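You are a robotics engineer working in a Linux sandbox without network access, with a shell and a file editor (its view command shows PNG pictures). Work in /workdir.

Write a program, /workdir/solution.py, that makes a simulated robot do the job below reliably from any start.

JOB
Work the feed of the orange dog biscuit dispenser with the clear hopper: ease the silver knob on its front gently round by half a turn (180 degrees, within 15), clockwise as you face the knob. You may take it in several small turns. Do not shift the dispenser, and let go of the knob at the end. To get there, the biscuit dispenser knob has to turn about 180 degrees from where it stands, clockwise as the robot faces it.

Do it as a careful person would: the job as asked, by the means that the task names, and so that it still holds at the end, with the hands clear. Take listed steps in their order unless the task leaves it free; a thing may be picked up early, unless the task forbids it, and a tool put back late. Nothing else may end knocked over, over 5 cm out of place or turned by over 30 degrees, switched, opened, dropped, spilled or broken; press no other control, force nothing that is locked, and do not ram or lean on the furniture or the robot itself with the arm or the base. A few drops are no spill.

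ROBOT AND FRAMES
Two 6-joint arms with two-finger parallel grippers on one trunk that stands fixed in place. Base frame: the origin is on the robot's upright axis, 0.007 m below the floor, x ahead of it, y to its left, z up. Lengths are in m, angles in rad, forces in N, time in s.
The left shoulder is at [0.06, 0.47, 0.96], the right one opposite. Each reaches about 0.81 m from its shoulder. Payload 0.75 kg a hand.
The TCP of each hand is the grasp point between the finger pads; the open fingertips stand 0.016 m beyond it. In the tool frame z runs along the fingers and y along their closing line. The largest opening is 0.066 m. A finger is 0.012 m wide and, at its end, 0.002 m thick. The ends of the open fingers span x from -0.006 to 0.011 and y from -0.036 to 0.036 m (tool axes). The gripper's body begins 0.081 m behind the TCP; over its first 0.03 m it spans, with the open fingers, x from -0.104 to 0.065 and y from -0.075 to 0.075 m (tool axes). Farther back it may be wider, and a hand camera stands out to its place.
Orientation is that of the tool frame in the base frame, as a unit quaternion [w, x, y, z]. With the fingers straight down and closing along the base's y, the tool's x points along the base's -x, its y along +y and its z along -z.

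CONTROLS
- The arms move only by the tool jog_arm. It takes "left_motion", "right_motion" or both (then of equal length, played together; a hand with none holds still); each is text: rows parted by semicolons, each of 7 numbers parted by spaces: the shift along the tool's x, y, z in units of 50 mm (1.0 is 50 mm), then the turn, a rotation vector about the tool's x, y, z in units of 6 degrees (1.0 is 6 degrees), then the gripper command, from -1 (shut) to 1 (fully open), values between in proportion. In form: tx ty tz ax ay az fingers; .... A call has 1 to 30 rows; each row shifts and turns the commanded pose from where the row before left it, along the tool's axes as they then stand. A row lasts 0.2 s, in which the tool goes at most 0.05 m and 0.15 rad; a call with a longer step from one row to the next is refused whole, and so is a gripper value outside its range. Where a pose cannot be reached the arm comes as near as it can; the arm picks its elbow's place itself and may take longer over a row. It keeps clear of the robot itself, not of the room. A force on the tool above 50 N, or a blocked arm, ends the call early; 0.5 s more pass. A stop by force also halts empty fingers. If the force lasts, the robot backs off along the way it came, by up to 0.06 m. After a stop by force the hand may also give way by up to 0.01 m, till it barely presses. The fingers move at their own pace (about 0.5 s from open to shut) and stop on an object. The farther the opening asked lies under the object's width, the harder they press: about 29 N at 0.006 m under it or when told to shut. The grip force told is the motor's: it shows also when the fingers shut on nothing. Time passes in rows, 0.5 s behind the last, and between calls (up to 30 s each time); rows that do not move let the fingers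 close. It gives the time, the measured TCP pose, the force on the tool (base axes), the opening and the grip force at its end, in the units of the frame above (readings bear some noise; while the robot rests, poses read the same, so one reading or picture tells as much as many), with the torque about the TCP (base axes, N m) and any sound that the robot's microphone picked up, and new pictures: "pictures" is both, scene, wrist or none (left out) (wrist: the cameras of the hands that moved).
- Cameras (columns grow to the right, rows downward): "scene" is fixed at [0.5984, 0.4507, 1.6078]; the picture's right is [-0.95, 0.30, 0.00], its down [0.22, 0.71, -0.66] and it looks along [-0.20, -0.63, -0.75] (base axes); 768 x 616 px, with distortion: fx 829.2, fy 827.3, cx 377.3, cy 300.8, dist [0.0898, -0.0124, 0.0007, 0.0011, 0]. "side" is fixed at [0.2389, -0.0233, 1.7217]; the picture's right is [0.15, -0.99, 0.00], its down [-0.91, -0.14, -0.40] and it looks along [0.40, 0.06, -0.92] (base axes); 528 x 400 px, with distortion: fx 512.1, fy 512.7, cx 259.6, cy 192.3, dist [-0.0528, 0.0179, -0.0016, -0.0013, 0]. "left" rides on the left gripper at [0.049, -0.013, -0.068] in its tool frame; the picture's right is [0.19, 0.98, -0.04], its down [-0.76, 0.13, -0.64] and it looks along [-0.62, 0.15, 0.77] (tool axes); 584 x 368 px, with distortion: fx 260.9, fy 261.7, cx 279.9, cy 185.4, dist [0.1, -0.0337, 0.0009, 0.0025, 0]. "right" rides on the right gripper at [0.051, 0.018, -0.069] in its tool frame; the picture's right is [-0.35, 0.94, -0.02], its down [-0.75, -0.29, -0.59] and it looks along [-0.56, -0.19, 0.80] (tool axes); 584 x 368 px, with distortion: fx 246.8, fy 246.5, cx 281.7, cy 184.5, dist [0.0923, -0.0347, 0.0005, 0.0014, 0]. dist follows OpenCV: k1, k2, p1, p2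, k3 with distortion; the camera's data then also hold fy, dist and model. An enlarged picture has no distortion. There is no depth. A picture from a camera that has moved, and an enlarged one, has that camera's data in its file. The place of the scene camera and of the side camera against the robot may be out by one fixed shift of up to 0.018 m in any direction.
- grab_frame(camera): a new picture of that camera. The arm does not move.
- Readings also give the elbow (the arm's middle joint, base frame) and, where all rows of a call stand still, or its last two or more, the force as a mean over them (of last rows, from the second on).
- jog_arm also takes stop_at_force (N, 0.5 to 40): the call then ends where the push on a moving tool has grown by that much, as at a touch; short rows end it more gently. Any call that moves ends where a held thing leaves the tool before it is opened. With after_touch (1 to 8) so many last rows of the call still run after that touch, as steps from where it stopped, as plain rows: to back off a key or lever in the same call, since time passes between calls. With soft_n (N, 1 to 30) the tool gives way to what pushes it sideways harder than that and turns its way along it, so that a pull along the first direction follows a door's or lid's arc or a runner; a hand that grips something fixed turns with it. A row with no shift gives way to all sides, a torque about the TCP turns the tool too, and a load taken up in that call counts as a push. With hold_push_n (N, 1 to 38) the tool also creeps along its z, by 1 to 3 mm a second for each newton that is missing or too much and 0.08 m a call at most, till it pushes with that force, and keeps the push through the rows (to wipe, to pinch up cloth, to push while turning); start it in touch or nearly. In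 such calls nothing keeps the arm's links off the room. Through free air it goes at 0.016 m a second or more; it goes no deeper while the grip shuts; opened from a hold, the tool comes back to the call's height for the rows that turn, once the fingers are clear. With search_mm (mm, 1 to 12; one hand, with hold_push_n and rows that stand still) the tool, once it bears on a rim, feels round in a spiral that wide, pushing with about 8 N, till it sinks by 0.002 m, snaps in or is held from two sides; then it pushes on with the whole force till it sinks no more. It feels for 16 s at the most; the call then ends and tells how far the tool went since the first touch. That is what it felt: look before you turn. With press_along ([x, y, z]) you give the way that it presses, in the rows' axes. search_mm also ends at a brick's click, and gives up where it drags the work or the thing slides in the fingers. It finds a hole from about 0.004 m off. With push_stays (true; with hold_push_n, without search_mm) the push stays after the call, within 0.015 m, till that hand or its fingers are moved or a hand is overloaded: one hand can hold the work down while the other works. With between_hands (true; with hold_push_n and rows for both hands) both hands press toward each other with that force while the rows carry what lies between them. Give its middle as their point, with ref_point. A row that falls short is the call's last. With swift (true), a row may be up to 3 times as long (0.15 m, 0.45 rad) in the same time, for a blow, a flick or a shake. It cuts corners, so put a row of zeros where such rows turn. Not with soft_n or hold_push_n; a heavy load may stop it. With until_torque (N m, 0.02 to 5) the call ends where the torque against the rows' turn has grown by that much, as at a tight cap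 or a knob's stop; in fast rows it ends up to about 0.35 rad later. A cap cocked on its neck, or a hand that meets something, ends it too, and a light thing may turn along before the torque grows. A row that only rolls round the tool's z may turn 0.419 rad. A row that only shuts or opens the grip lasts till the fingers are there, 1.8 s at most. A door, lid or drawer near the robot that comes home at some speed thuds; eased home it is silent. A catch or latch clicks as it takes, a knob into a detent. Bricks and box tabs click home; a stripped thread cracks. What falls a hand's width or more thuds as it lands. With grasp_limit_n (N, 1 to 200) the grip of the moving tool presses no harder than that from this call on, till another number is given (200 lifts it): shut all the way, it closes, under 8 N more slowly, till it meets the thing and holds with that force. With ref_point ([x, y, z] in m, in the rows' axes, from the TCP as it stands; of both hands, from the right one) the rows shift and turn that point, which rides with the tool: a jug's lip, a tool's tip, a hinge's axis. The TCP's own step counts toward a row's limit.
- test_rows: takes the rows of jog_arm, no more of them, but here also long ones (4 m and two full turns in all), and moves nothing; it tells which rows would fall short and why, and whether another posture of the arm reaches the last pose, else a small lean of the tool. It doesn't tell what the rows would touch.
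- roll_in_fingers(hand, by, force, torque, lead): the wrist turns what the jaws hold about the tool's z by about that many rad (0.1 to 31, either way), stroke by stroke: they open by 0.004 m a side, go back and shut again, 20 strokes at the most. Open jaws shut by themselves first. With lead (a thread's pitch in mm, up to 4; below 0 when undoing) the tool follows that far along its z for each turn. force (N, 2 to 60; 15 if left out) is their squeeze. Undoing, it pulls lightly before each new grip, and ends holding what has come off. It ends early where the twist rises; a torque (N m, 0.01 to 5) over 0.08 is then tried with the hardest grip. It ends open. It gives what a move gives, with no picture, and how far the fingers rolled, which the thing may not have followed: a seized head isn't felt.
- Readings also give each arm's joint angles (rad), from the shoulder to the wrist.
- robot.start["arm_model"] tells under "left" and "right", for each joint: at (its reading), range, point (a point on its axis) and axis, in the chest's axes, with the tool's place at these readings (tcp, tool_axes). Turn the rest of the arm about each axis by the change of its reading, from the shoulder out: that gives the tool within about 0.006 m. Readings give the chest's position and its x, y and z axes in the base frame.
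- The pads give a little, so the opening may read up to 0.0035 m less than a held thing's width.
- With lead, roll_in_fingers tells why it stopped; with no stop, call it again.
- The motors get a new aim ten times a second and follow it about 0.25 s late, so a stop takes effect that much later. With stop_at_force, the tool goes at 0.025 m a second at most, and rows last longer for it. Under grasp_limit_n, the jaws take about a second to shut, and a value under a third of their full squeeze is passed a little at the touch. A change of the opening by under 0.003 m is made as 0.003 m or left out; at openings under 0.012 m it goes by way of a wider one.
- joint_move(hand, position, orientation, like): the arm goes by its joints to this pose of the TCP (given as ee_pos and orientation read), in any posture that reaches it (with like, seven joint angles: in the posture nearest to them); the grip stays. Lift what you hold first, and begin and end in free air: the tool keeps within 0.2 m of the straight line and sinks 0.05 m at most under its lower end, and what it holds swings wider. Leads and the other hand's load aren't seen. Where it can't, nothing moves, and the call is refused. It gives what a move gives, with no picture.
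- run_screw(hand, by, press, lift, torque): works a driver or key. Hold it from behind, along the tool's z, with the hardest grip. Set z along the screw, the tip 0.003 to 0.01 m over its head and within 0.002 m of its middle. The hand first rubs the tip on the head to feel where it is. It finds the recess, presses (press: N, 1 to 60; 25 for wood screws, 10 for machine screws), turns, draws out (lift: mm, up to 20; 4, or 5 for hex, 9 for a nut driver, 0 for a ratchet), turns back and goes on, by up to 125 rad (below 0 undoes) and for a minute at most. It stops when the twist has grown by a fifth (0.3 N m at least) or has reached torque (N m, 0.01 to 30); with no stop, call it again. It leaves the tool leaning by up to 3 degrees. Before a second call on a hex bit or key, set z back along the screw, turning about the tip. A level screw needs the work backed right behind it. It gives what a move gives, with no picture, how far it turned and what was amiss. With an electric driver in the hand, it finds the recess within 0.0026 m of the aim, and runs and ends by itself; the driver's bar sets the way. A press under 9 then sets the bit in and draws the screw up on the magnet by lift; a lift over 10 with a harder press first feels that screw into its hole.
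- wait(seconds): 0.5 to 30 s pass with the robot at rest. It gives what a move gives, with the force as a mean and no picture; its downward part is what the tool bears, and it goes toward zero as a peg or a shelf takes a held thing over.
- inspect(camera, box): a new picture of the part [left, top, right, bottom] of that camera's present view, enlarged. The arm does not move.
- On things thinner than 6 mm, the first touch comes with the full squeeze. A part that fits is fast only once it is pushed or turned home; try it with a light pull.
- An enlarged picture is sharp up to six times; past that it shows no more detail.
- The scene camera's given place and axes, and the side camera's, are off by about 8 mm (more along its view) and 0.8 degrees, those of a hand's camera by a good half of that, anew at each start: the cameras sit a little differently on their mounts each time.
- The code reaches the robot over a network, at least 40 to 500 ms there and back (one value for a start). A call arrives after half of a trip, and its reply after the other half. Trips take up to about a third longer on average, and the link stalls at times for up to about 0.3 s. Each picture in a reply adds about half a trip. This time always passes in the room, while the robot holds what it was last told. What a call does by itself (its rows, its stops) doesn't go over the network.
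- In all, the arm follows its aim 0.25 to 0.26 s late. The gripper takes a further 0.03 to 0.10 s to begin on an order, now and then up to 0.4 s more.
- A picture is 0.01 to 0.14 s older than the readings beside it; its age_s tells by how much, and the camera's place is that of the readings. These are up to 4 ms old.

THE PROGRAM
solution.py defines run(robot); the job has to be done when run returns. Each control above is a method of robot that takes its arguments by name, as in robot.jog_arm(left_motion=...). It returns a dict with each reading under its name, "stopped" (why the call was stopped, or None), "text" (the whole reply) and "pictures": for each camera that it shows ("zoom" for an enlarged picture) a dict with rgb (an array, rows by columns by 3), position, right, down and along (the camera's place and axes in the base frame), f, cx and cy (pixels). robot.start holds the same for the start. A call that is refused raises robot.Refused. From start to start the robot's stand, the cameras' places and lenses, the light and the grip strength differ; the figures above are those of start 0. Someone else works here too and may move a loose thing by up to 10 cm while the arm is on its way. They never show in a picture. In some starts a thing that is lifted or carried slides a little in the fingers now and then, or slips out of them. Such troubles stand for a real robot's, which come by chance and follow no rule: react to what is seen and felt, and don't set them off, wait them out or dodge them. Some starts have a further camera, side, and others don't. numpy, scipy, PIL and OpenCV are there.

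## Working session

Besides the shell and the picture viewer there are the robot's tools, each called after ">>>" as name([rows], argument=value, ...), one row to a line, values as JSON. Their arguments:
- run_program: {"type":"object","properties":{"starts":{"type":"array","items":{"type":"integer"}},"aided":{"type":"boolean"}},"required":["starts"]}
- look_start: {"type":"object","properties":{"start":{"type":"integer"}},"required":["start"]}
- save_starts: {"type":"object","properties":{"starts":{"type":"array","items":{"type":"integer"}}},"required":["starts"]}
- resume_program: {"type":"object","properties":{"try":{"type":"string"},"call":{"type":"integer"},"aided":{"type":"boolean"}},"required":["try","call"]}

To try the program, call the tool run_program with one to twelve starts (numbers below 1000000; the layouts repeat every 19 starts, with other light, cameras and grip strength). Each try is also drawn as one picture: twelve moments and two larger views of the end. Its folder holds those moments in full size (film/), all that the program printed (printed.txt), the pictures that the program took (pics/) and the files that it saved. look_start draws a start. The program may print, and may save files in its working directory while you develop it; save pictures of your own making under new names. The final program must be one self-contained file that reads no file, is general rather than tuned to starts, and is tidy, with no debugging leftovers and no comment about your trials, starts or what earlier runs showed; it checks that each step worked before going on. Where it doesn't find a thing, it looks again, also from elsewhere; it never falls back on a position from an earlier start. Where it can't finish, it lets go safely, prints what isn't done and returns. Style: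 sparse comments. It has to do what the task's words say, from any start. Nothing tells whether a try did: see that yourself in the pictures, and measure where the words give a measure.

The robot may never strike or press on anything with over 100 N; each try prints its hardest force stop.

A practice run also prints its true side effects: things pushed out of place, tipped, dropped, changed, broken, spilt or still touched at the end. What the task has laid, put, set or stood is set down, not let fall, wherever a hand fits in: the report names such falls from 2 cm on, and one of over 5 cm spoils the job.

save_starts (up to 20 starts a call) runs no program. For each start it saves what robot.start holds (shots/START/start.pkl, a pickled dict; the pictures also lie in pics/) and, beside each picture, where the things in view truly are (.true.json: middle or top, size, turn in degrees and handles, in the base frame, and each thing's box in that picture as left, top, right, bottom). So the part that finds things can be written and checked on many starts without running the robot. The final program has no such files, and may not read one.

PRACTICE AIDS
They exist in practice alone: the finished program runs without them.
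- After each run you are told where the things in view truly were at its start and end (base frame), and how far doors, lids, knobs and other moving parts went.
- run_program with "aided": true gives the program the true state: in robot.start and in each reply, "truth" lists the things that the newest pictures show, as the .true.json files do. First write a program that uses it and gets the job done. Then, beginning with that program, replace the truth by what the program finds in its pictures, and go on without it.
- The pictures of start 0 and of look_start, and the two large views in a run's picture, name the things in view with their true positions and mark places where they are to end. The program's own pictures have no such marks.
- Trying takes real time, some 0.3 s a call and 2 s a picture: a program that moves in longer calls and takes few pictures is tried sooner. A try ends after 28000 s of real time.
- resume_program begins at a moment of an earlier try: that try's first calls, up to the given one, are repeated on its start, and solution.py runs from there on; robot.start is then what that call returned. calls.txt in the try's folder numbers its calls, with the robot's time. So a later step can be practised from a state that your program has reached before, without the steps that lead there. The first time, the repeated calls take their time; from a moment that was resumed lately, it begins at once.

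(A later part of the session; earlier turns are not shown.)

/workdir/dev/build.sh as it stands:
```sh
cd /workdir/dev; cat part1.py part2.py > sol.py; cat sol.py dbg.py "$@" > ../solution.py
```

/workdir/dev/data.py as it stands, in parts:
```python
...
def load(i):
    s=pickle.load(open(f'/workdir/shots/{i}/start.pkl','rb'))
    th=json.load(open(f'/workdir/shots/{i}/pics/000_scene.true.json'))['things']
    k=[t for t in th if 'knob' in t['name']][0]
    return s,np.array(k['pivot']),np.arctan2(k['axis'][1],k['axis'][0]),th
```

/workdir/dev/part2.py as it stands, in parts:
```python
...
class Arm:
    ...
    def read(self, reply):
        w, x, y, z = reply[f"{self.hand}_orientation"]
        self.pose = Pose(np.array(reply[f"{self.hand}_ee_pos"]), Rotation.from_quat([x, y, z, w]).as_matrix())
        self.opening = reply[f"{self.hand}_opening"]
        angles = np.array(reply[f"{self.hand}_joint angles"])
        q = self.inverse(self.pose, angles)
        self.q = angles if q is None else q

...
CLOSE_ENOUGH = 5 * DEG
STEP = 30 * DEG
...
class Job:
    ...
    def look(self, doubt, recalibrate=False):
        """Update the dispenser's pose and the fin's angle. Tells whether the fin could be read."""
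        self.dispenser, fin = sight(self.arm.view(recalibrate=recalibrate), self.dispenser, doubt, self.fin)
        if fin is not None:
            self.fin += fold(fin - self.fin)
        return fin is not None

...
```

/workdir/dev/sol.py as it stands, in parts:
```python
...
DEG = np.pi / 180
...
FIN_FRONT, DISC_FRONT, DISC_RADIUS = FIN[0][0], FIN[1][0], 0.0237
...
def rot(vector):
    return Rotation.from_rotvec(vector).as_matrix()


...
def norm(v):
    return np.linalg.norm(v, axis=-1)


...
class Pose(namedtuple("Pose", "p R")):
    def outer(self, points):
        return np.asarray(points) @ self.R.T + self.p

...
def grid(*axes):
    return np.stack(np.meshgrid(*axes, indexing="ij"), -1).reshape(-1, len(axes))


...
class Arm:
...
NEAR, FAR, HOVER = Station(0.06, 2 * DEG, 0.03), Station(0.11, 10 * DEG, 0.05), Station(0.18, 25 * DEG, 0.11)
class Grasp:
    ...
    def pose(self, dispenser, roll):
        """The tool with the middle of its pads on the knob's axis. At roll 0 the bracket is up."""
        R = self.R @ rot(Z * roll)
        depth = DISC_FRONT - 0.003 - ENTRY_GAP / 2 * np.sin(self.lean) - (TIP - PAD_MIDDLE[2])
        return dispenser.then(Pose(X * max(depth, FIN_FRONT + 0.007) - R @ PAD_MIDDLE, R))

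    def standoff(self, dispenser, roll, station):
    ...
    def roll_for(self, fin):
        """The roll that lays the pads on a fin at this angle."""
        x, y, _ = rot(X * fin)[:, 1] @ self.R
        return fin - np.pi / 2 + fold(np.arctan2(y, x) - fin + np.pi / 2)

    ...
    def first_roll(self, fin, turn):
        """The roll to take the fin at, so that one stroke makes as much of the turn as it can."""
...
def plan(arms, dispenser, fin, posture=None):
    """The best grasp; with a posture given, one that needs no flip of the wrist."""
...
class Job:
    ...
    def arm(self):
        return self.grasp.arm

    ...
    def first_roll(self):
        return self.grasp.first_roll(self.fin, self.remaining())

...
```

View /workdir/runs/016_start24/film.png

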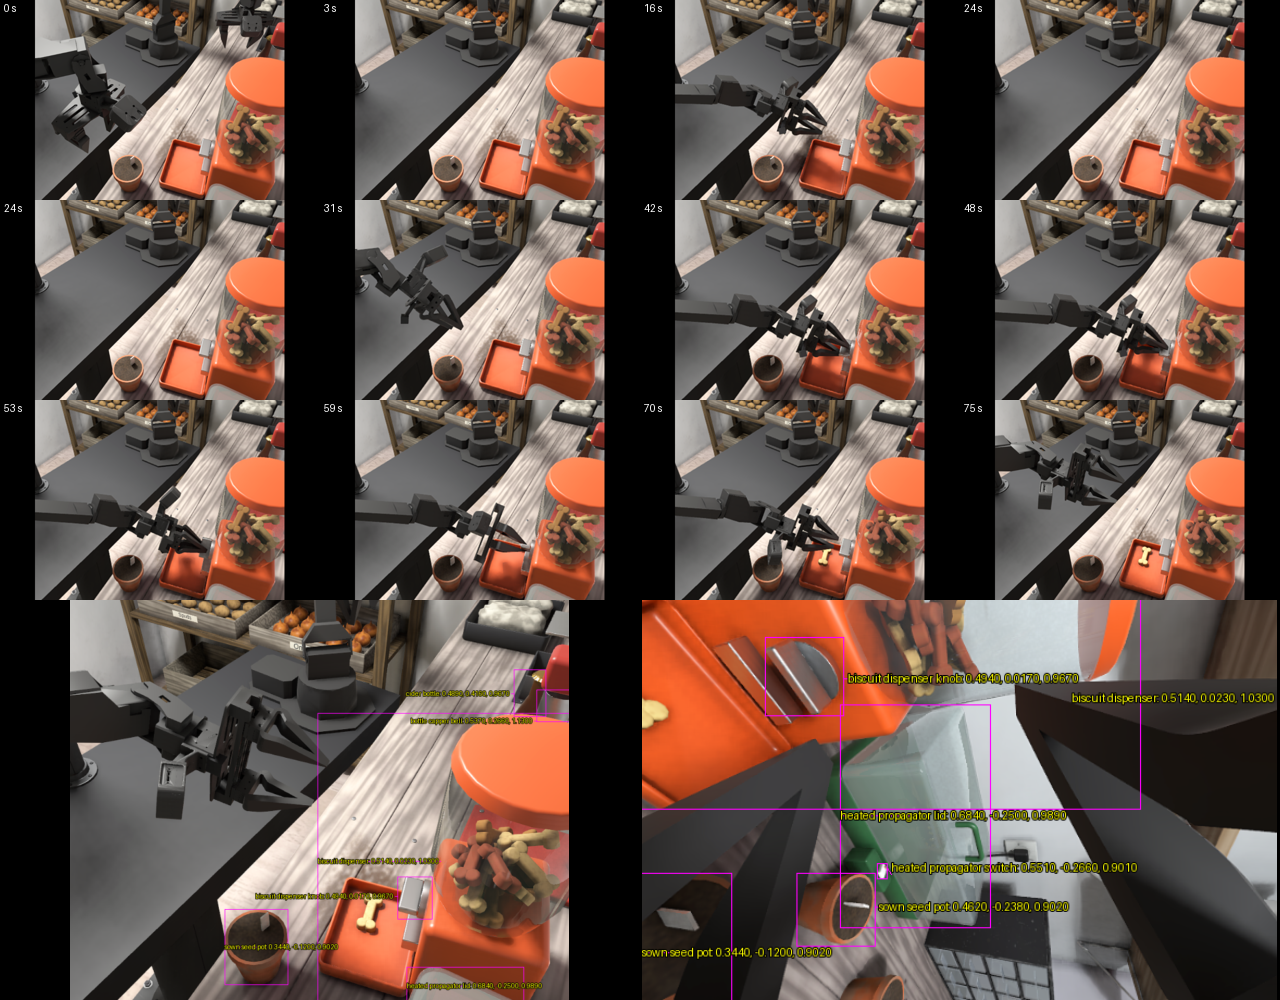

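```bash
cd /workdir/dev && cat t_plan.py; python3 - <<'E'
import json,glob
f=sorted(glob.glob('/workdir/shots/24/pics/*true.json')); print(f)
for t in json.load(open(f[-1])) if isinstance(json.load(open(f[-1])),list) else json.load(open(f[-1])).get('things',[]):
    if 'pot' in t['name'] or 'dispenser' in t['name']: print(t)
E
```

```text
from sol import *; from data import load; import time
np.set_printoptions(precision=2,suppress=True,linewidth=200)
class R: pass
HP=np.vstack([grid([-.125,-.06],[-.022,.022],[-.08,-.14]),grid([-.03,.03],[-.075,.075],[-.08,-.11]),grid([.065],[-.03,.03],[-.06,-.1]),grid([0],[-.036,.036],[.016]),grid([-.03,.03],[-.03,.03],[-.15,-.2])])
for i in range(19):
    s,pv,yaw,th=load(i); r=R(); r.start=s; arms=[Arm(r,h) for h in('left','right')]; D=Pose(pv,rot(Z*yaw)); t=time.time()
    g=plan(arms,D,0.0); t=time.time()-t; st=g.stroke(0,np.pi); w=g.way_out(D,st[0]); a=g.arm
    qp=a.inverse(Pose(np.array([0.21,0.33*a.side,1.16]),POINTING_DOWN),a.home)
    P=np.array([a.forward(qp+(w[-1]-qp)*f)[0].outer(HP) for f in np.linspace(0,1,30)])
    print(i,a.hand,round(g.swing/DEG),round(g.pitch/DEG),g.q,(g.roll_range()/DEG).round(),(np.array(st)/DEG).round(),'bend',w[:,5],'reach %.3f'%norm(g.pose(D,0).outer(-0.2*Z)-a.shoulder),'transit zmin %.2f Xmax %.2f yfar %.2f'%(P[...,2].min()-pv[2],D.inner(P)[...,0].max(),(-a.side*P[...,1]).max()),'%.1fs'%t)
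print(qp)
['/workdir/shots/24/pics/000_left.true.json', '/workdir/shots/24/pics/000_right.true.json', '/workdir/shots/24/pics/000_scene.true.json', '/workdir/shots/24/pics/000_side.true.json']
{'name': 'biscuit dispenser knob', 'centre': [0.494, 0.016, 0.967], 'handles': [[0.484, 0.013, 0.967]], 'moves': 'turns', 'axis': [0.96, 0.29, 0.0], 'pivot': [0.501, 0.019, 0.967], 'now': -0.0, 'shut_open': [0.0, 360.0], 'box': [202, 122, 235, 153]}
{'name': 'sown seed pot', 'centre': [0.344, -0.12, 0.902], 'size': [0.078, 0.078, 0.1], 'yaw': 80.0, 'tilt': 0, 'foot_top_z': [0.852, 0.952], 'box': [293, 177, 337, 222]}
{'name': 'sown seed pot', 'centre': [0.462, -0.238, 0.902], 'size': [0.078, 0.078, 0.1], 'yaw': 118.0, 'tilt': 0, 'foot_top_z': [0.852, 0.952], 'box': [332, 108, 349, 149]}
{'name': 'biscuit dispenser', 'centre': [0.514, 0.023, 1.03], 'size': [0.15, 0.257, 0.355], 'yaw': -73.0, 'tilt': 0, 'foot_top_z': [0.852, 1.207], 'box': [118, -9, 283, 222]}
{'name': 'sown seed pot', 'centre': [0.442, -0.426, 0.902], 'size': [0.078, 0.078, 0.1], 'yaw': 152.0, 'tilt': 0, 'foot_top_z': [0.852, 0.952], 'box': [426, 87, 467, 121]}
```

```bash
cd /workdir/dev && export OMP_NUM_THREADS=1 && cat data.py && cat > t_pots.py <<'E'
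from sol import *; from data import load; import time,json,glob
np.set_printoptions(precision=3,suppress=True,linewidth=200)
class R: pass
L=np.linspace
HP=np.vstack([grid(L(-.125,-.06,4),[-.022,0,.022],L(-.08,-.14,4)),grid([-.03,0,.03],L(-.075,.075,7),[-.08,-.11]),grid([.065],[-.03,0,.03],[-.06,-.1]),grid([-.03,0,.03],[-.03,0,.03],L(-.13,-.25,5))])
def things(i):
    out={}
    for k in (i,i+19,i+38):
        for f in glob.glob(f'/workdir/shots/{k}/pics/*true.json'):
            j=json.load(open(f)); j=j if isinstance(j,list) else j['things']
            for t in j:
                if 'pot' in t['name'] or 'cider' in t['name']: out[(t['name'],round(t['centre'][0],2),round(t['centre'][1],2))]=t
    return list(out.values())
lay=[]
for i in range(19):
    s,pv,yaw,th=load(i); r=R(); r.start=s; arms=[Arm(r,h) for h in('left','right')]; D=Pose(pv,rot(Z*yaw))
    g=plan(arms,D,0.0); r0=g.first_roll(0,np.pi); r1=g.roll_for(np.pi)+0.1
    poses=[g.pose(D,x) for x in L(r0,r1,13)]+[g.standoff(D,r0,st) for st in (NEAR,FAR,HOVER)]+[g.standoff(D,r1,NEAR)]
    P=np.vstack([p.outer(HP) for p in poses])-pv
    T=[(np.array(t['centre'][:2])-pv[:2],t['size'][0]/2,t['size'][2]-0.115) for t in things(i)]
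    lay.append((P,T,g,yaw,pv))
def clear(P,T):
    return min(np.hypot(np.maximum(norm(P[:,:2]-c)-r,0),np.maximum(P[:,2]-top,0)).min()-np.maximum(np.minimum(r-norm(P[:,:2]-c),top-P[:,2]),0).max() for c,r,top in T)
for i,(P,T,g,yaw,pv) in enumerate(lay):
    c=np.array([clear(P,l[1]) for l in lay])
    n=min(T,key=lambda t:norm(t[0]))
    print(i,g.arm.hand,round(g.swing/DEG),round(g.pitch/DEG),round(yaw/DEG),pv[:2],'nearest',n[0],'own %.3f'%c[i],'cross min %.3f n<0: %d'%(c.min(),(c<0).sum()),'zmin %.3f'%P[:,2].min())
E
python3 t_pots.py
```

```text
import pickle,json,numpy as np,glob
def load(i):
    s=pickle.load(open(f'/workdir/shots/{i}/start.pkl','rb'))
    th=json.load(open(f'/workdir/shots/{i}/pics/000_scene.true.json'))['things']
    k=[t for t in th if 'knob' in t['name']][0]
    return s,np.array(k['pivot']),np.arctan2(k['axis'][1],k['axis'][0]),th
0 left -6 12 -19 [ 0.694 -0.016] nearest [-0.148 -0.164] own 0.058 cross min 0.013 n<0: 0 zmin -0.060
1 right 6 12 16 [ 0.729 -0.019] nearest [-0.086 -0.206] own 0.006 cross min -0.018 n<0: 7 zmin -0.060
2 right 0 14 3 [ 0.645 -0.082] nearest [-0.095 -0.19 ] own 0.024 cross min 0.003 n<0: 0 zmin -0.057
3 right 0 14 7 [ 0.655 -0.058] nearest [-0.101 -0.162] own 0.003 cross min 0.003 n<0: 0 zmin -0.057
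4 left 0 14 -15 [0.644 0.059] nearest [-0.132 -0.135] own 0.008 cross min 0.003 n<0: 0 zmin -0.057
5 right 0 14 17 [0.501 0.019] nearest [-0.157 -0.139] own 0.013 cross min -0.009 n<0: 5 zmin -0.057
6 right -12 10 41 [0.652 0.049] nearest [-0.166 -0.18 ] own 0.010 cross min -0.026 n<0: 8 zmin -0.064
7 left 0 14 -7 [0.528 0.005] nearest [-0.122 -0.129] own 0.003 cross min 0.003 n<0: 0 zmin -0.057
8 left 0 14 -9 [0.653 0.098] nearest [-0.162 -0.193] own 0.055 cross min 0.003 n<0: 0 zmin -0.057
9 right 20 10 -6 [ 0.717 -0.044] nearest [-0.18  -0.244] own 0.042 cross min -0.008 n<0: 8 zmin -0.064
10 left -8 16 -2 [0.652 0.001] nearest [-0.073 -0.177] own 0.057 cross min 0.011 n<0: 0 zmin -0.053
11 right 4 12 2 [ 0.693 -0.056] nearest [-0.149 -0.198] own 0.023 cross min -0.002 n<0: 5 zmin -0.060
12 right 0 14 13 [ 0.653 -0.017] nearest [-0.092 -0.231] own 0.045 cross min -0.002 n<0: 2 zmin -0.057
13 right 2 10 13 [0.631 0.032] nearest [-0.14  -0.197] own 0.006 cross min -0.006 n<0: 9 zmin -0.064
14 left -10 16 -2 [0.734 0.075] nearest [-0.168 -0.198] own 0.064 cross min 0.012 n<0: 0 zmin -0.053
15 right 4 12 -19 [ 0.635 -0.087] nearest [-0.086 -0.172] own 0.057 cross min 0.000 n<0: 0 zmin -0.060
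16 left -14 12 -5 [0.734 0.036] nearest [-0.135 -0.128] own 0.009 cross min 0.007 n<0: 0 zmin -0.060
17 right 4 12 -14 [ 0.674 -0.101] nearest [-0.178 -0.112] own 0.002 cross min -0.002 n<0: 3 zmin -0.060
18 left -10 14 -8 [0.727 0.044] nearest [-0.123 -0.139] own 0.020 cross min 0.009 n<0: 0 zmin -0.057
```

```bash
cd /workdir/dev && python3 - <<'E'
import json,glob,collections
c=collections.defaultdict(collections.Counter)
for i in range(60):
    seen={}
    for f in glob.glob(f'/workdir/shots/{i}/pics/*true.json'):
        for t in json.load(open(f))['things']:
            if 'size' in t: seen[t['name']]=tuple(t['size'])
            if 'knob' in t['name']: seen['knob']=t['now']+0
    for k,v in seen.items(): c[k][v]+=1
    c['side'][bool(glob.glob(f'/workdir/shots/{i}/pics/*side*'))]+=1
for k,v in c.items(): print(k,dict(v))
E
sh build.sh; python3 -m pyflakes sol.py 2>&1 | head; awk 'length>120' sol.py; sed -n '/^# -* the job/,$p' sol.py
```

```text
knob {0.0: 60}
sown seed pot {(0.078, 0.078, 0.1): 60}
side {True: 60}
biscuit dispenser {(0.15, 0.257, 0.355): 30}
cider bottle {(0.062, 0.062, 0.23): 11}
heated propagator {(0.36, 0.27, 0.05): 2}
python3.13: No module named pyflakes
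# ---------------------------------------------------------------- the job

TURN = np.pi
CLOSE_ENOUGH = 5 * DEG
STEP = 30 * DEG
GENTLE, FIRM = 11, 29


class Job:
    def __init__(self, robot):
        self.robot = robot
        self.arms = [Arm(robot, hand) for hand in ("left", "right")]
        self.fixed_cameras = [c for c in ("scene", "side") if c in robot.start["pictures"]]
        self.grasp = self.dispenser = None
        self.fin, self.goal, self.squeeze = 0.0, None, GENTLE

    @property
    def arm(self):
        return self.grasp.arm

    def room_views(self):
        return [View(self.robot.grab_frame(camera=c)["pictures"][c]) for c in self.fixed_cameras]

    def find(self, use_hands):
        """Locate the dispenser with the fixed cameras, else with the hands' cameras from above."""
        for arm in self.arms:
            arm.park()
        self.dispenser = None if use_hands else locate(self.room_views())
        for heading, arm in product((-15, 20, -45), self.arms):
            if self.dispenser is not None:
                return
            arm.stand_at([0.27, 0.14, 1.24], rot(Z * heading * arm.side * DEG) @ rot(Y * 150 * DEG))
            self.dispenser = locate([arm.view()])
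            arm.park()
        if self.dispenser is None:
            raise Setback("the dispenser is not to be seen")

    def remaining(self):
        return TURN if self.goal is None else self.goal - self.fin

    def first_roll(self):
        return self.grasp.first_roll(self.fin, self.remaining())

    def present_roll(self):
        return self.grasp.roll_of(self.dispenser, self.arm.pose)

    def look(self, doubt, recalibrate=False):
        """Update the dispenser's pose and the fin's angle. Tells whether the fin could be read."""
        self.dispenser, fin = sight(self.arm.view(recalibrate=recalibrate), self.dispenser, doubt, self.fin)
        if fin is not None:
            self.fin += fold(fin - self.fin)
        return fin is not None

    def watch(self):
        """Follow the held fin's angle as far as the fingers leave it in view."""
        dispenser = self.dispenser
        with suppress(Setback):
            self.look(0.006)
        self.dispenser = Pose(self.dispenser.p, dispenser.R)

    def stand_off(self, station, roll, **options):
        """A wide roll is made in halves, so that the camera bracket swings over the top."""
        now = self.present_roll()
        for stage in [roll] if abs(roll - now) < np.pi / 2 else [(now + roll) / 2, roll]:
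            self.arm.move(self.grasp.standoff(self.dispenser, stage, station), **options)

    def replan(self):
        self.grasp = plan([self.arm], self.dispenser, self.fin, self.grasp.q)

    def approach(self):
        way = min((self.dispenser.p - arm.shoulder for arm in self.arms), key=norm)
        in_reach = Pose(self.dispenser.p - unit(way) * np.clip(norm(way) - REACH, 0, 0.06), self.dispenser.R)
        self.grasp = plan(self.arms, in_reach, self.fin)
        self.arm.travel(self.grasp.way_out(in_reach, self.fin)[-1])
        self.look(0.06, recalibrate=True)
        self.stand_off(FAR, self.first_roll())
        self.look(0.02, recalibrate=True)
        self.replan()
        self.read_knob(self.first_roll(), step=0.015)

    def read_knob(self, roll, step):
        """Measure the fin's angle with the fingers clear of it."""
        for station in (NEAR, FAR):
            self.stand_off(station, roll, step=step, gap=ENTRY_GAP)
            if self.look(0.016, recalibrate=True):
                self.goal = self.fin + TURN if self.goal is None else self.goal
                return
        raise Setback("the knob's angle cannot be read")

    def miss(self, roll):
        """The way from the pads to their place on the fin, in the tool's axes."""
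        return self.arm.pose.inner(self.grasp.pose(self.dispenser, roll).outer(PAD_MIDDLE)) - PAD_MIDDLE

    def line_up(self, roll):
        """Stand just before the knob with the gap between the fingers facing the fin."""
        if abs(roll - self.present_roll()) > 20 * DEG:
            self.read_knob(roll, step=0.015)
        for _ in range(3):
            p, R = self.grasp.pose(self.dispenser, roll)
            self.arm.move(Pose(p - CLEARANCE * R[:, 2], R), step=0.008)
            self.look(0.012)
            skew = fold(self.present_roll() - self.grasp.roll_for(self.fin))
            if norm(self.miss(roll)[:2]) < 0.006 and abs(skew) < SKEW_ALLOWED + 6 * DEG:
                return
        raise Setback("the hand does not line up with the knob")

    def enter(self, roll):
        """Bring the open fingers around the fin, centred on the knob's axis."""
        before = self.dispenser
        for tolerance in np.linspace(0.001, 0.003, 7):
            miss = self.miss(roll)
            if abs(miss[2]) > 0.003:
                self.arm.move(self.grasp.pose(self.dispenser, roll), step=0.004)
                self.arm.settle()
            elif norm(miss[:2]) > tolerance:
                self.arm.aim(miss)
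            else:
                return
            self.look(0.006)
            if before.inner(self.dispenser.p)[0] > 0.004:
                raise Setback("the dispenser seems to give way before the fingers")
        raise Setback("the fingers do not centre on the knob")

    def check_hold(self, place):
        if not 0.006 < self.arm.opening < 0.025:
            raise Setback("the fin is not between the fingers")
        if norm(self.dispenser.p - place) > 0.007:
            raise Setback("the dispenser seems to move with the hand")

    def turn(self):
        """One stroke: take the fin, roll until it is seen at the goal, let go and measure again."""
        self.replan()
        arm, roll = self.arm, self.first_roll()
        self.line_up(roll)
        self.enter(roll)
        place = self.dispenser.p
        arm.grip(0.0, grasp_limit_n=self.squeeze)
        self.check_hold(place)
        low, high = np.clip(roll + arm.roll_room(arm.q), -ROLL_ROOM, ROLL_ROOM)
        gain = 0.8
        for _ in range(12):
            step = np.clip(gain * self.remaining(), max(low - roll, -STEP), min(high - roll, STEP))
            if step * np.sign(self.remaining()) < 2 * DEG:
                break
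            arm.roll(step, 4 * DEG)
            roll, self.fin = roll + step, self.fin + step
            self.watch()
            if step * self.remaining() < 0:
                gain /= 2
            lag = fold(roll - self.grasp.roll_for(self.fin)) * np.sign(step)
            if (lag > 14 * DEG or arm.opening > 0.018) and self.squeeze < FIRM:
                self.squeeze += 6
                arm.grip(0.0, grasp_limit_n=self.squeeze)
            self.check_hold(place)
        arm.grip(ENTRY_GAP)
        arm.move(arm.pose.then(Pose(-CLEARANCE * Z, np.eye(3))), step=0.005)
        self.read_knob(roll, step=0.01)

    def back_off(self):
        """Let go, draw the fingers straight out and rise clear of the bench."""
        if self.grasp is None:
            return
        arm = self.arm
        if arm.opening < ENTRY_GAP - 0.004:
            arm.grip(ENTRY_GAP)
        clear = -self.dispenser.inner(arm.pose.p)[0]
        if clear < 0.07:
            arm.move(arm.pose.then(Pose((clear - 0.08) * Z, np.eye(3))), step=0.005)
        rise = self.dispenser.p[2] + 0.13 - arm.pose.p[2]
        if rise > 0.03:
            arm.move(Pose(arm.pose.outer(-0.07 * Z) + rise * Z, arm.pose.R), gap=WIDE_OPEN)
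        self.grasp = None

    def attempt(self, use_hands):
        self.back_off()
        self.find(use_hands)
        self.approach()
        for _ in range(5):
            if abs(self.remaining()) < CLOSE_ENOUGH:
                return
            self.turn()
        raise Setback("the knob does not follow the fingers")


def run(robot):
    job = Job(robot)
    trouble = None
    for use_hands in (False, False, True, False, True):
        try:
            job.attempt(use_hands)
            trouble = None
            break
        except (Setback, robot.Refused) as setback:
            trouble = setback
            print(f"Starting over: {setback}.")
    try:
        job.back_off()
    except (Setback, robot.Refused) as setback:
        print(f"The hand could not withdraw fully: {setback}.")
    turned = (TURN - job.remaining()) / DEG
    if trouble is None:
        print(f"Done: the knob is turned {turned:.0f} degrees clockwise and released.")
    else:
        print(f"Not done: the knob is turned about {turned:.0f} of 180 degrees; {trouble}.")
```

```bash
cd /workdir/dev && python3 - <<'E'
s=open('part2.py').read()
def rep(a,b):
    global s
    assert s.count(a)==1,(a,s.count(a))
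    s=s.replace(a,b)
rep('''        dispenser = self.dispenser
        with suppress(Setback):
            self.look(0.006)
        self.dispenser = Pose(self.dispenser.p, dispenser.R)
''','''        dispenser, expected = self.dispenser, self.fin
        with suppress(Setback):
            self.look(0.006)
        self.dispenser = Pose(self.dispenser.p, dispenser.R)
        if abs(self.fin - expected) > STEP + CLOSE_ENOUGH:
            self.fin = expected
''')
open('part2.py','w').write(s)
E
cat > x_scale.py <<'E'

_run2=run
def run(robot):
    global BODY,TRAY,HOPPER,FIN,FIN_FRONT,DISC_FRONT,DISC_RADIUS
    k=[0.96,1.04][int(abs(robot.start['arm_model']['left']['at'][0])*1e5)%2]; print('model scale',k)
    BODY,TRAY,HOPPER,FIN=[tuple(np.multiply(x,k) for x in b) for b in (BODY,TRAY,HOPPER,FIN)]
    FIN_FRONT*=k; DISC_FRONT*=k; DISC_RADIUS*=k
    robot.start['pictures'].pop('side',None)
    _run2(robot)
E
sh build.sh x_scale.py
```

```text
(no output)
```

>>> run_program(starts=[22,25,30,31,34,38], aided=true)

```text
start 22: the program ran to its end; ended at 55 s after 36 calls; force stops 0; side effects: none; picture: runs/017_start22/film.png
truly, at the start (base frame, m): biscuit dispenser knob middle [0.648, -0.058, 0.977], turned to -0.0 degrees (shut 0.0, open 360.0); sown seed pot middle [0.554, -0.22, 0.912], turned 98.0 degrees; sown seed pot middle [0.486, -0.346, 0.912], turned 52.0 degrees; bottle capper bell middle [0.702, 0.17, 1.139], slid to 0.0 (shut 0.0, open 0.02)
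truly, at the end (base frame, m): biscuit dispenser knob middle [0.65, -0.055, 0.977], turned to 178.0 degrees (shut 0.0, open 360.0); biscuit dispenser middle [0.671, -0.053, 1.039], turned -84.0 degrees; sown seed pot middle [0.554, -0.22, 0.912], turned 98.0 degrees; bottle capper bell middle [0.702, 0.17, 1.139], slid to 0.0 (shut 0.0, open 0.02); sown seed pot middle [0.486, -0.346, 0.912], turned 52.0 degrees; heated propagator switch middle [0.664, -0.361, 0.911], turned to -12.0 degrees (shut -12.0, open 12.0); heated propagator lid middle [0.798, -0.358, 0.999], turned to -0.0 degrees (shut 0.0, open 62.0)
truly, parts that move: biscuit dispenser knob turns from 0 (shut) to 360 (open) degrees: -0 at the start, -0.7 to 178.2 on the way, 178 at the end; bottle capper bell slides from 0 (shut) to 20 (open) mm: 0 at the start, 0 to 0 on the way, 0 at the end; heated propagator switch turns from -12 (shut) to 12 (open) degrees: -12 at the start, -12 to -12 on the way, -12 at the end; heated propagator lid turns from 0 (shut) to 62 (open) degrees: -0 at the start, -0 to -0 on the way, -0 at the end
model scale 1.04
Done: the knob is turned 178 degrees clockwise and released.

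start 25: the program ran to its end; ended at 59 s after 38 calls; force stops 0; side effects: none; picture: runs/017_start25/film.png
truly, at the start (base frame, m): biscuit dispenser knob middle [0.646, 0.044, 0.966], turned to 0.0 degrees (shut 0.0, open 360.0); sown seed pot middle [0.486, -0.131, 0.901], turned 127.0 degrees; sown seed pot middle [0.5, -0.236, 0.901], turned 55.0 degrees; sown seed pot middle [0.49, -0.382, 0.901], turned 70.0 degrees
truly, at the end (base frame, m): biscuit dispenser knob middle [0.646, 0.046, 0.966], turned to 181.5 degrees (shut 0.0, open 360.0); biscuit dispenser middle [0.662, 0.06, 1.029], turned -51.0 degrees; sown seed pot middle [0.486, -0.131, 0.901], turned 127.0 degrees; sown seed pot middle [0.5, -0.236, 0.901], turned 55.0 degrees; heated propagator switch middle [0.675, -0.255, 0.9], turned to -12.0 degrees (shut -12.0, open 12.0); heated propagator lid middle [0.809, -0.244, 0.988], turned to -0.0 degrees (shut 0.0, open 62.0); sown seed pot middle [0.49, -0.382, 0.901], turned 70.0 degrees; heated propagator middle [0.795, -0.245, 0.876], turned -85.0 degrees
truly, parts that move: biscuit dispenser knob turns from 0 (shut) to 360 (open) degrees: 0 at the start, 0 to 181.5 on the way, 181.5 at the end; heated propagator switch turns from -12 (shut) to 12 (open) degrees: -12 at the start, -12 to -12 on the way, -12 at the end; heated propagator lid turns from 0 (shut) to 62 (open) degrees: -0 at the start, -0 to -0 on the way, -0 at the end; bottle capper bell slides from 0 (shut) to 20 (open) mm: 0 at the start, 0 to 0 on the way, 0 at the end
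model scale 1.04
Done: the knob is turned 182 degrees clockwise and released.

start 30: the program ran to its end; ended at 54 s after 38 calls; force stops 0; side effects: none; picture: runs/017_start30/film.png
truly, at the start (base frame, m): biscuit dispenser knob middle [0.685, -0.056, 0.967], turned to 0.0 degrees (shut 0.0, open 360.0); sown seed pot middle [0.488, -0.354, 0.902], turned 49.0 degrees; sown seed pot middle [0.544, -0.254, 0.902], turned 29.0 degrees; sown seed pot middle [0.499, -0.471, 0.902], turned 112.0 degrees; heated propagator switch middle [0.667, -0.353, 0.901], turned to -12.0 degrees (shut -12.0, open 12.0); biscuit dispenser middle [0.706, -0.056, 1.03], turned -88.0 degrees
truly, at the end (base frame, m): biscuit dispenser knob middle [0.684, -0.058, 0.967], turned to 180.3 degrees (shut 0.0, open 360.0); biscuit dispenser middle [0.705, -0.057, 1.03], turned -87.0 degrees; sown seed pot middle [0.544, -0.254, 0.902], turned 29.0 degrees; bottle capper bell middle [0.759, 0.171, 1.13], slid to 0.0 (shut 0.0, open 0.02); sown seed pot middle [0.488, -0.354, 0.902], turned 49.0 degrees; heated propagator switch middle [0.667, -0.353, 0.901], turned to -12.0 degrees (shut -12.0, open 12.0); heated propagator lid middle [0.801, -0.364, 0.989], turned to -0.0 degrees (shut 0.0, open 62.0)
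truly, parts that move: biscuit dispenser knob turns from 0 (shut) to 360 (open) degrees: 0 at the start, 0 to 180.3 on the way, 180.3 at the end; heated propagator switch turns from -12 (shut) to 12 (open) degrees: -12 at the start, -12 to -12 on the way, -12 at the end; heated propagator lid turns from 0 (shut) to 62 (open) degrees: -0 at the start, -0 to -0 on the way, -0 at the end; bottle capper bell slides from 0 (shut) to 20 (open) mm: 0 at the start, 0 to 0 on the way, 0 at the end
model scale 0.96
Done: the knob is turned 180 degrees clockwise and released.

start 31: the program ran to its end; ended at 56 s after 36 calls; force stops 0; side effects: none; picture: runs/017_start31/film.png
truly, at the start (base frame, m): biscuit dispenser knob middle [0.646, -0.018, 0.976], turned to 0.0 degrees (shut 0.0, open 360.0); sown seed pot middle [0.561, -0.248, 0.911], turned 89.0 degrees; sown seed pot middle [0.533, -0.353, 0.911], turned 95.0 degrees
truly, at the end (base frame, m): biscuit dispenser knob middle [0.645, -0.018, 0.976], turned to 179.7 degrees (shut 0.0, open 360.0); biscuit dispenser middle [0.666, -0.014, 1.038], turned -78.0 degrees; sown seed pot middle [0.561, -0.248, 0.911], turned 89.0 degrees; sown seed pot middle [0.533, -0.353, 0.911], turned 95.0 degrees; bottle capper lever middle [0.659, 0.218, 1.369], turned to -0.0 degrees (shut 0.0, open 50.0); heated propagator switch middle [0.7, -0.31, 0.909], turned to -12.0 degrees (shut -12.0, open 12.0); heated propagator lid middle [0.834, -0.299, 0.997], turned to -0.0 degrees (shut 0.0, open 62.0); sown seed pot middle [0.623, -0.405, 0.911], turned 118.0 degrees
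truly, parts that move: biscuit dispenser knob turns from 0 (shut) to 360 (open) degrees: 0 at the start, 0 to 179.7 on the way, 179.7 at the end; heated propagator switch turns from -12 (shut) to 12 (open) degrees: -12 at the start, -12 to -12 on the way, -12 at the end; heated propagator lid turns from 0 (shut) to 62 (open) degrees: -0 at the start, -0 to -0 on the way, -0 at the end; bottle capper lever turns from 0 (shut) to 50 (open) degrees: -0 at the start, -0 to -0 on the way, -0 at the end; bottle capper bell slides from 0 (shut) to 20 (open) mm: 0 at the start, 0 to 0 on the way, 0 at the end
model scale 0.96
Done: the knob is turned 180 degrees clockwise and released.

start 34: the program ran to its end; ended at 55 s after 36 calls; force stops 0; side effects: none; picture: runs/017_start34/film.png
truly, at the start (base frame, m): biscuit dispenser knob middle [0.628, -0.085, 0.981], turned to -0.0 degrees (shut 0.0, open 360.0); sown seed pot middle [0.448, -0.349, 0.916], turned 115.0 degrees; sown seed pot middle [0.549, -0.259, 0.916], turned 94.0 degrees; biscuit dispenser middle [0.648, -0.091, 1.044], turned -108.0 degrees
truly, at the end (base frame, m): biscuit dispenser knob middle [0.627, -0.086, 0.981], turned to 179.1 degrees (shut 0.0, open 360.0); biscuit dispenser middle [0.647, -0.093, 1.044], turned -108.0 degrees; bottle capper bell middle [0.729, 0.13, 1.144], slid to 0.0 (shut 0.0, open 0.02); sown seed pot middle [0.549, -0.259, 0.916], turned 94.0 degrees; sown seed pot middle [0.448, -0.349, 0.916], turned 115.0 degrees; heated propagator switch middle [0.619, -0.391, 0.915], turned to -12.0 degrees (shut -12.0, open 12.0); cider bottle middle [0.748, 0.275, 0.981], turned -141.0 degrees
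truly, parts that move: biscuit dispenser knob turns from 0 (shut) to 360 (open) degrees: -0 at the start, -0 to 179.1 on the way, 179.1 at the end; heated propagator switch turns from -12 (shut) to 12 (open) degrees: -12 at the start, -12 to -12 on the way, -12 at the end; bottle capper bell slides from 0 (shut) to 20 (open) mm: 0 at the start, 0 to 0 on the way, 0 at the end; heated propagator lid turns from 0 (shut) to 62 (open) degrees: -0 at the start, -0 to -0 on the way, -0 at the end; bottle capper lever turns from 0 (shut) to 50 (open) degrees: -0 at the start, -0 to -0 on the way, -0 at the end
model scale 0.96
Done: the knob is turned 179 degrees clockwise and released.

start 38: the program ran to its end; ended at 55 s after 38 calls; force stops 0; side effects: none; picture: runs/017_start38/film.png
truly, at the start (base frame, m): biscuit dispenser knob middle [0.687, -0.014, 0.982], turned to 0.0 degrees (shut 0.0, open 360.0); sown seed pot middle [0.546, -0.18, 0.917], turned 96.0 degrees; sown seed pot middle [0.559, -0.308, 0.917], turned 88.0 degrees
truly, at the end (base frame, m): biscuit dispenser knob middle [0.69, -0.011, 0.982], turned to 176.5 degrees (shut 0.0, open 360.0); biscuit dispenser middle [0.709, -0.018, 1.044], turned -111.0 degrees; sown seed pot middle [0.546, -0.18, 0.917], turned 96.0 degrees; bottle capper lever middle [0.72, 0.198, 1.375], turned to -0.0 degrees (shut 0.0, open 50.0); cider bottle middle [0.763, 0.328, 0.982], turned -135.0 degrees; sown seed pot middle [0.559, -0.308, 0.917], turned 88.0 degrees; cider bottle middle [0.866, 0.309, 0.982], turned -107.0 degrees
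truly, parts that move: biscuit dispenser knob turns from 0 (shut) to 360 (open) degrees: 0 at the start, 0 to 176.5 on the way, 176.5 at the end; heated propagator switch turns from -12 (shut) to 12 (open) degrees: -12 at the start, -12 to -12 on the way, -12 at the end; bottle capper lever turns from 0 (shut) to 50 (open) degrees: -0 at the start, -0 to -0 on the way, -0 at the end; bottle capper bell slides from 0 (shut) to 20 (open) mm: 0 at the start, 0 to 0 on the way, 0 at the end; heated propagator lid turns from 0 (shut) to 62 (open) degrees: -0 at the start, -0 to -0 on the way, -0 at the end
model scale 1.04
Done: the knob is turned 176 degrees clockwise and released.
```

```bash
cd /workdir/dev && sh build.sh && cp sol.py ../solution.py && python3 - <<'E'
import ast,re,collections
s=open('/workdir/solution.py').read(); t=ast.parse(s)
words=collections.Counter(re.findall(r'[A-Za-z_]\w*',s))
names=set()
for n in ast.walk(t):
    if isinstance(n,(ast.FunctionDef,ast.ClassDef)): names.add(n.name)
    if isinstance(n,ast.Name) and isinstance(n.ctx,ast.Store): names.add(n.id)
    if isinstance(n,ast.Attribute) and isinstance(n.ctx,ast.Store): names.add(n.attr)
    if isinstance(n,ast.alias): names.add(n.asname or n.name)
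    if isinstance(n,ast.arg): names.add(n.arg)
print('used once:',[n for n in names if words[n]<2]); print(len(s.split('\n')),'lines', re.findall(r'truth|pickle|open\(|_run\b',s))
E
```

```text
used once: ['run']
898 lines []
```

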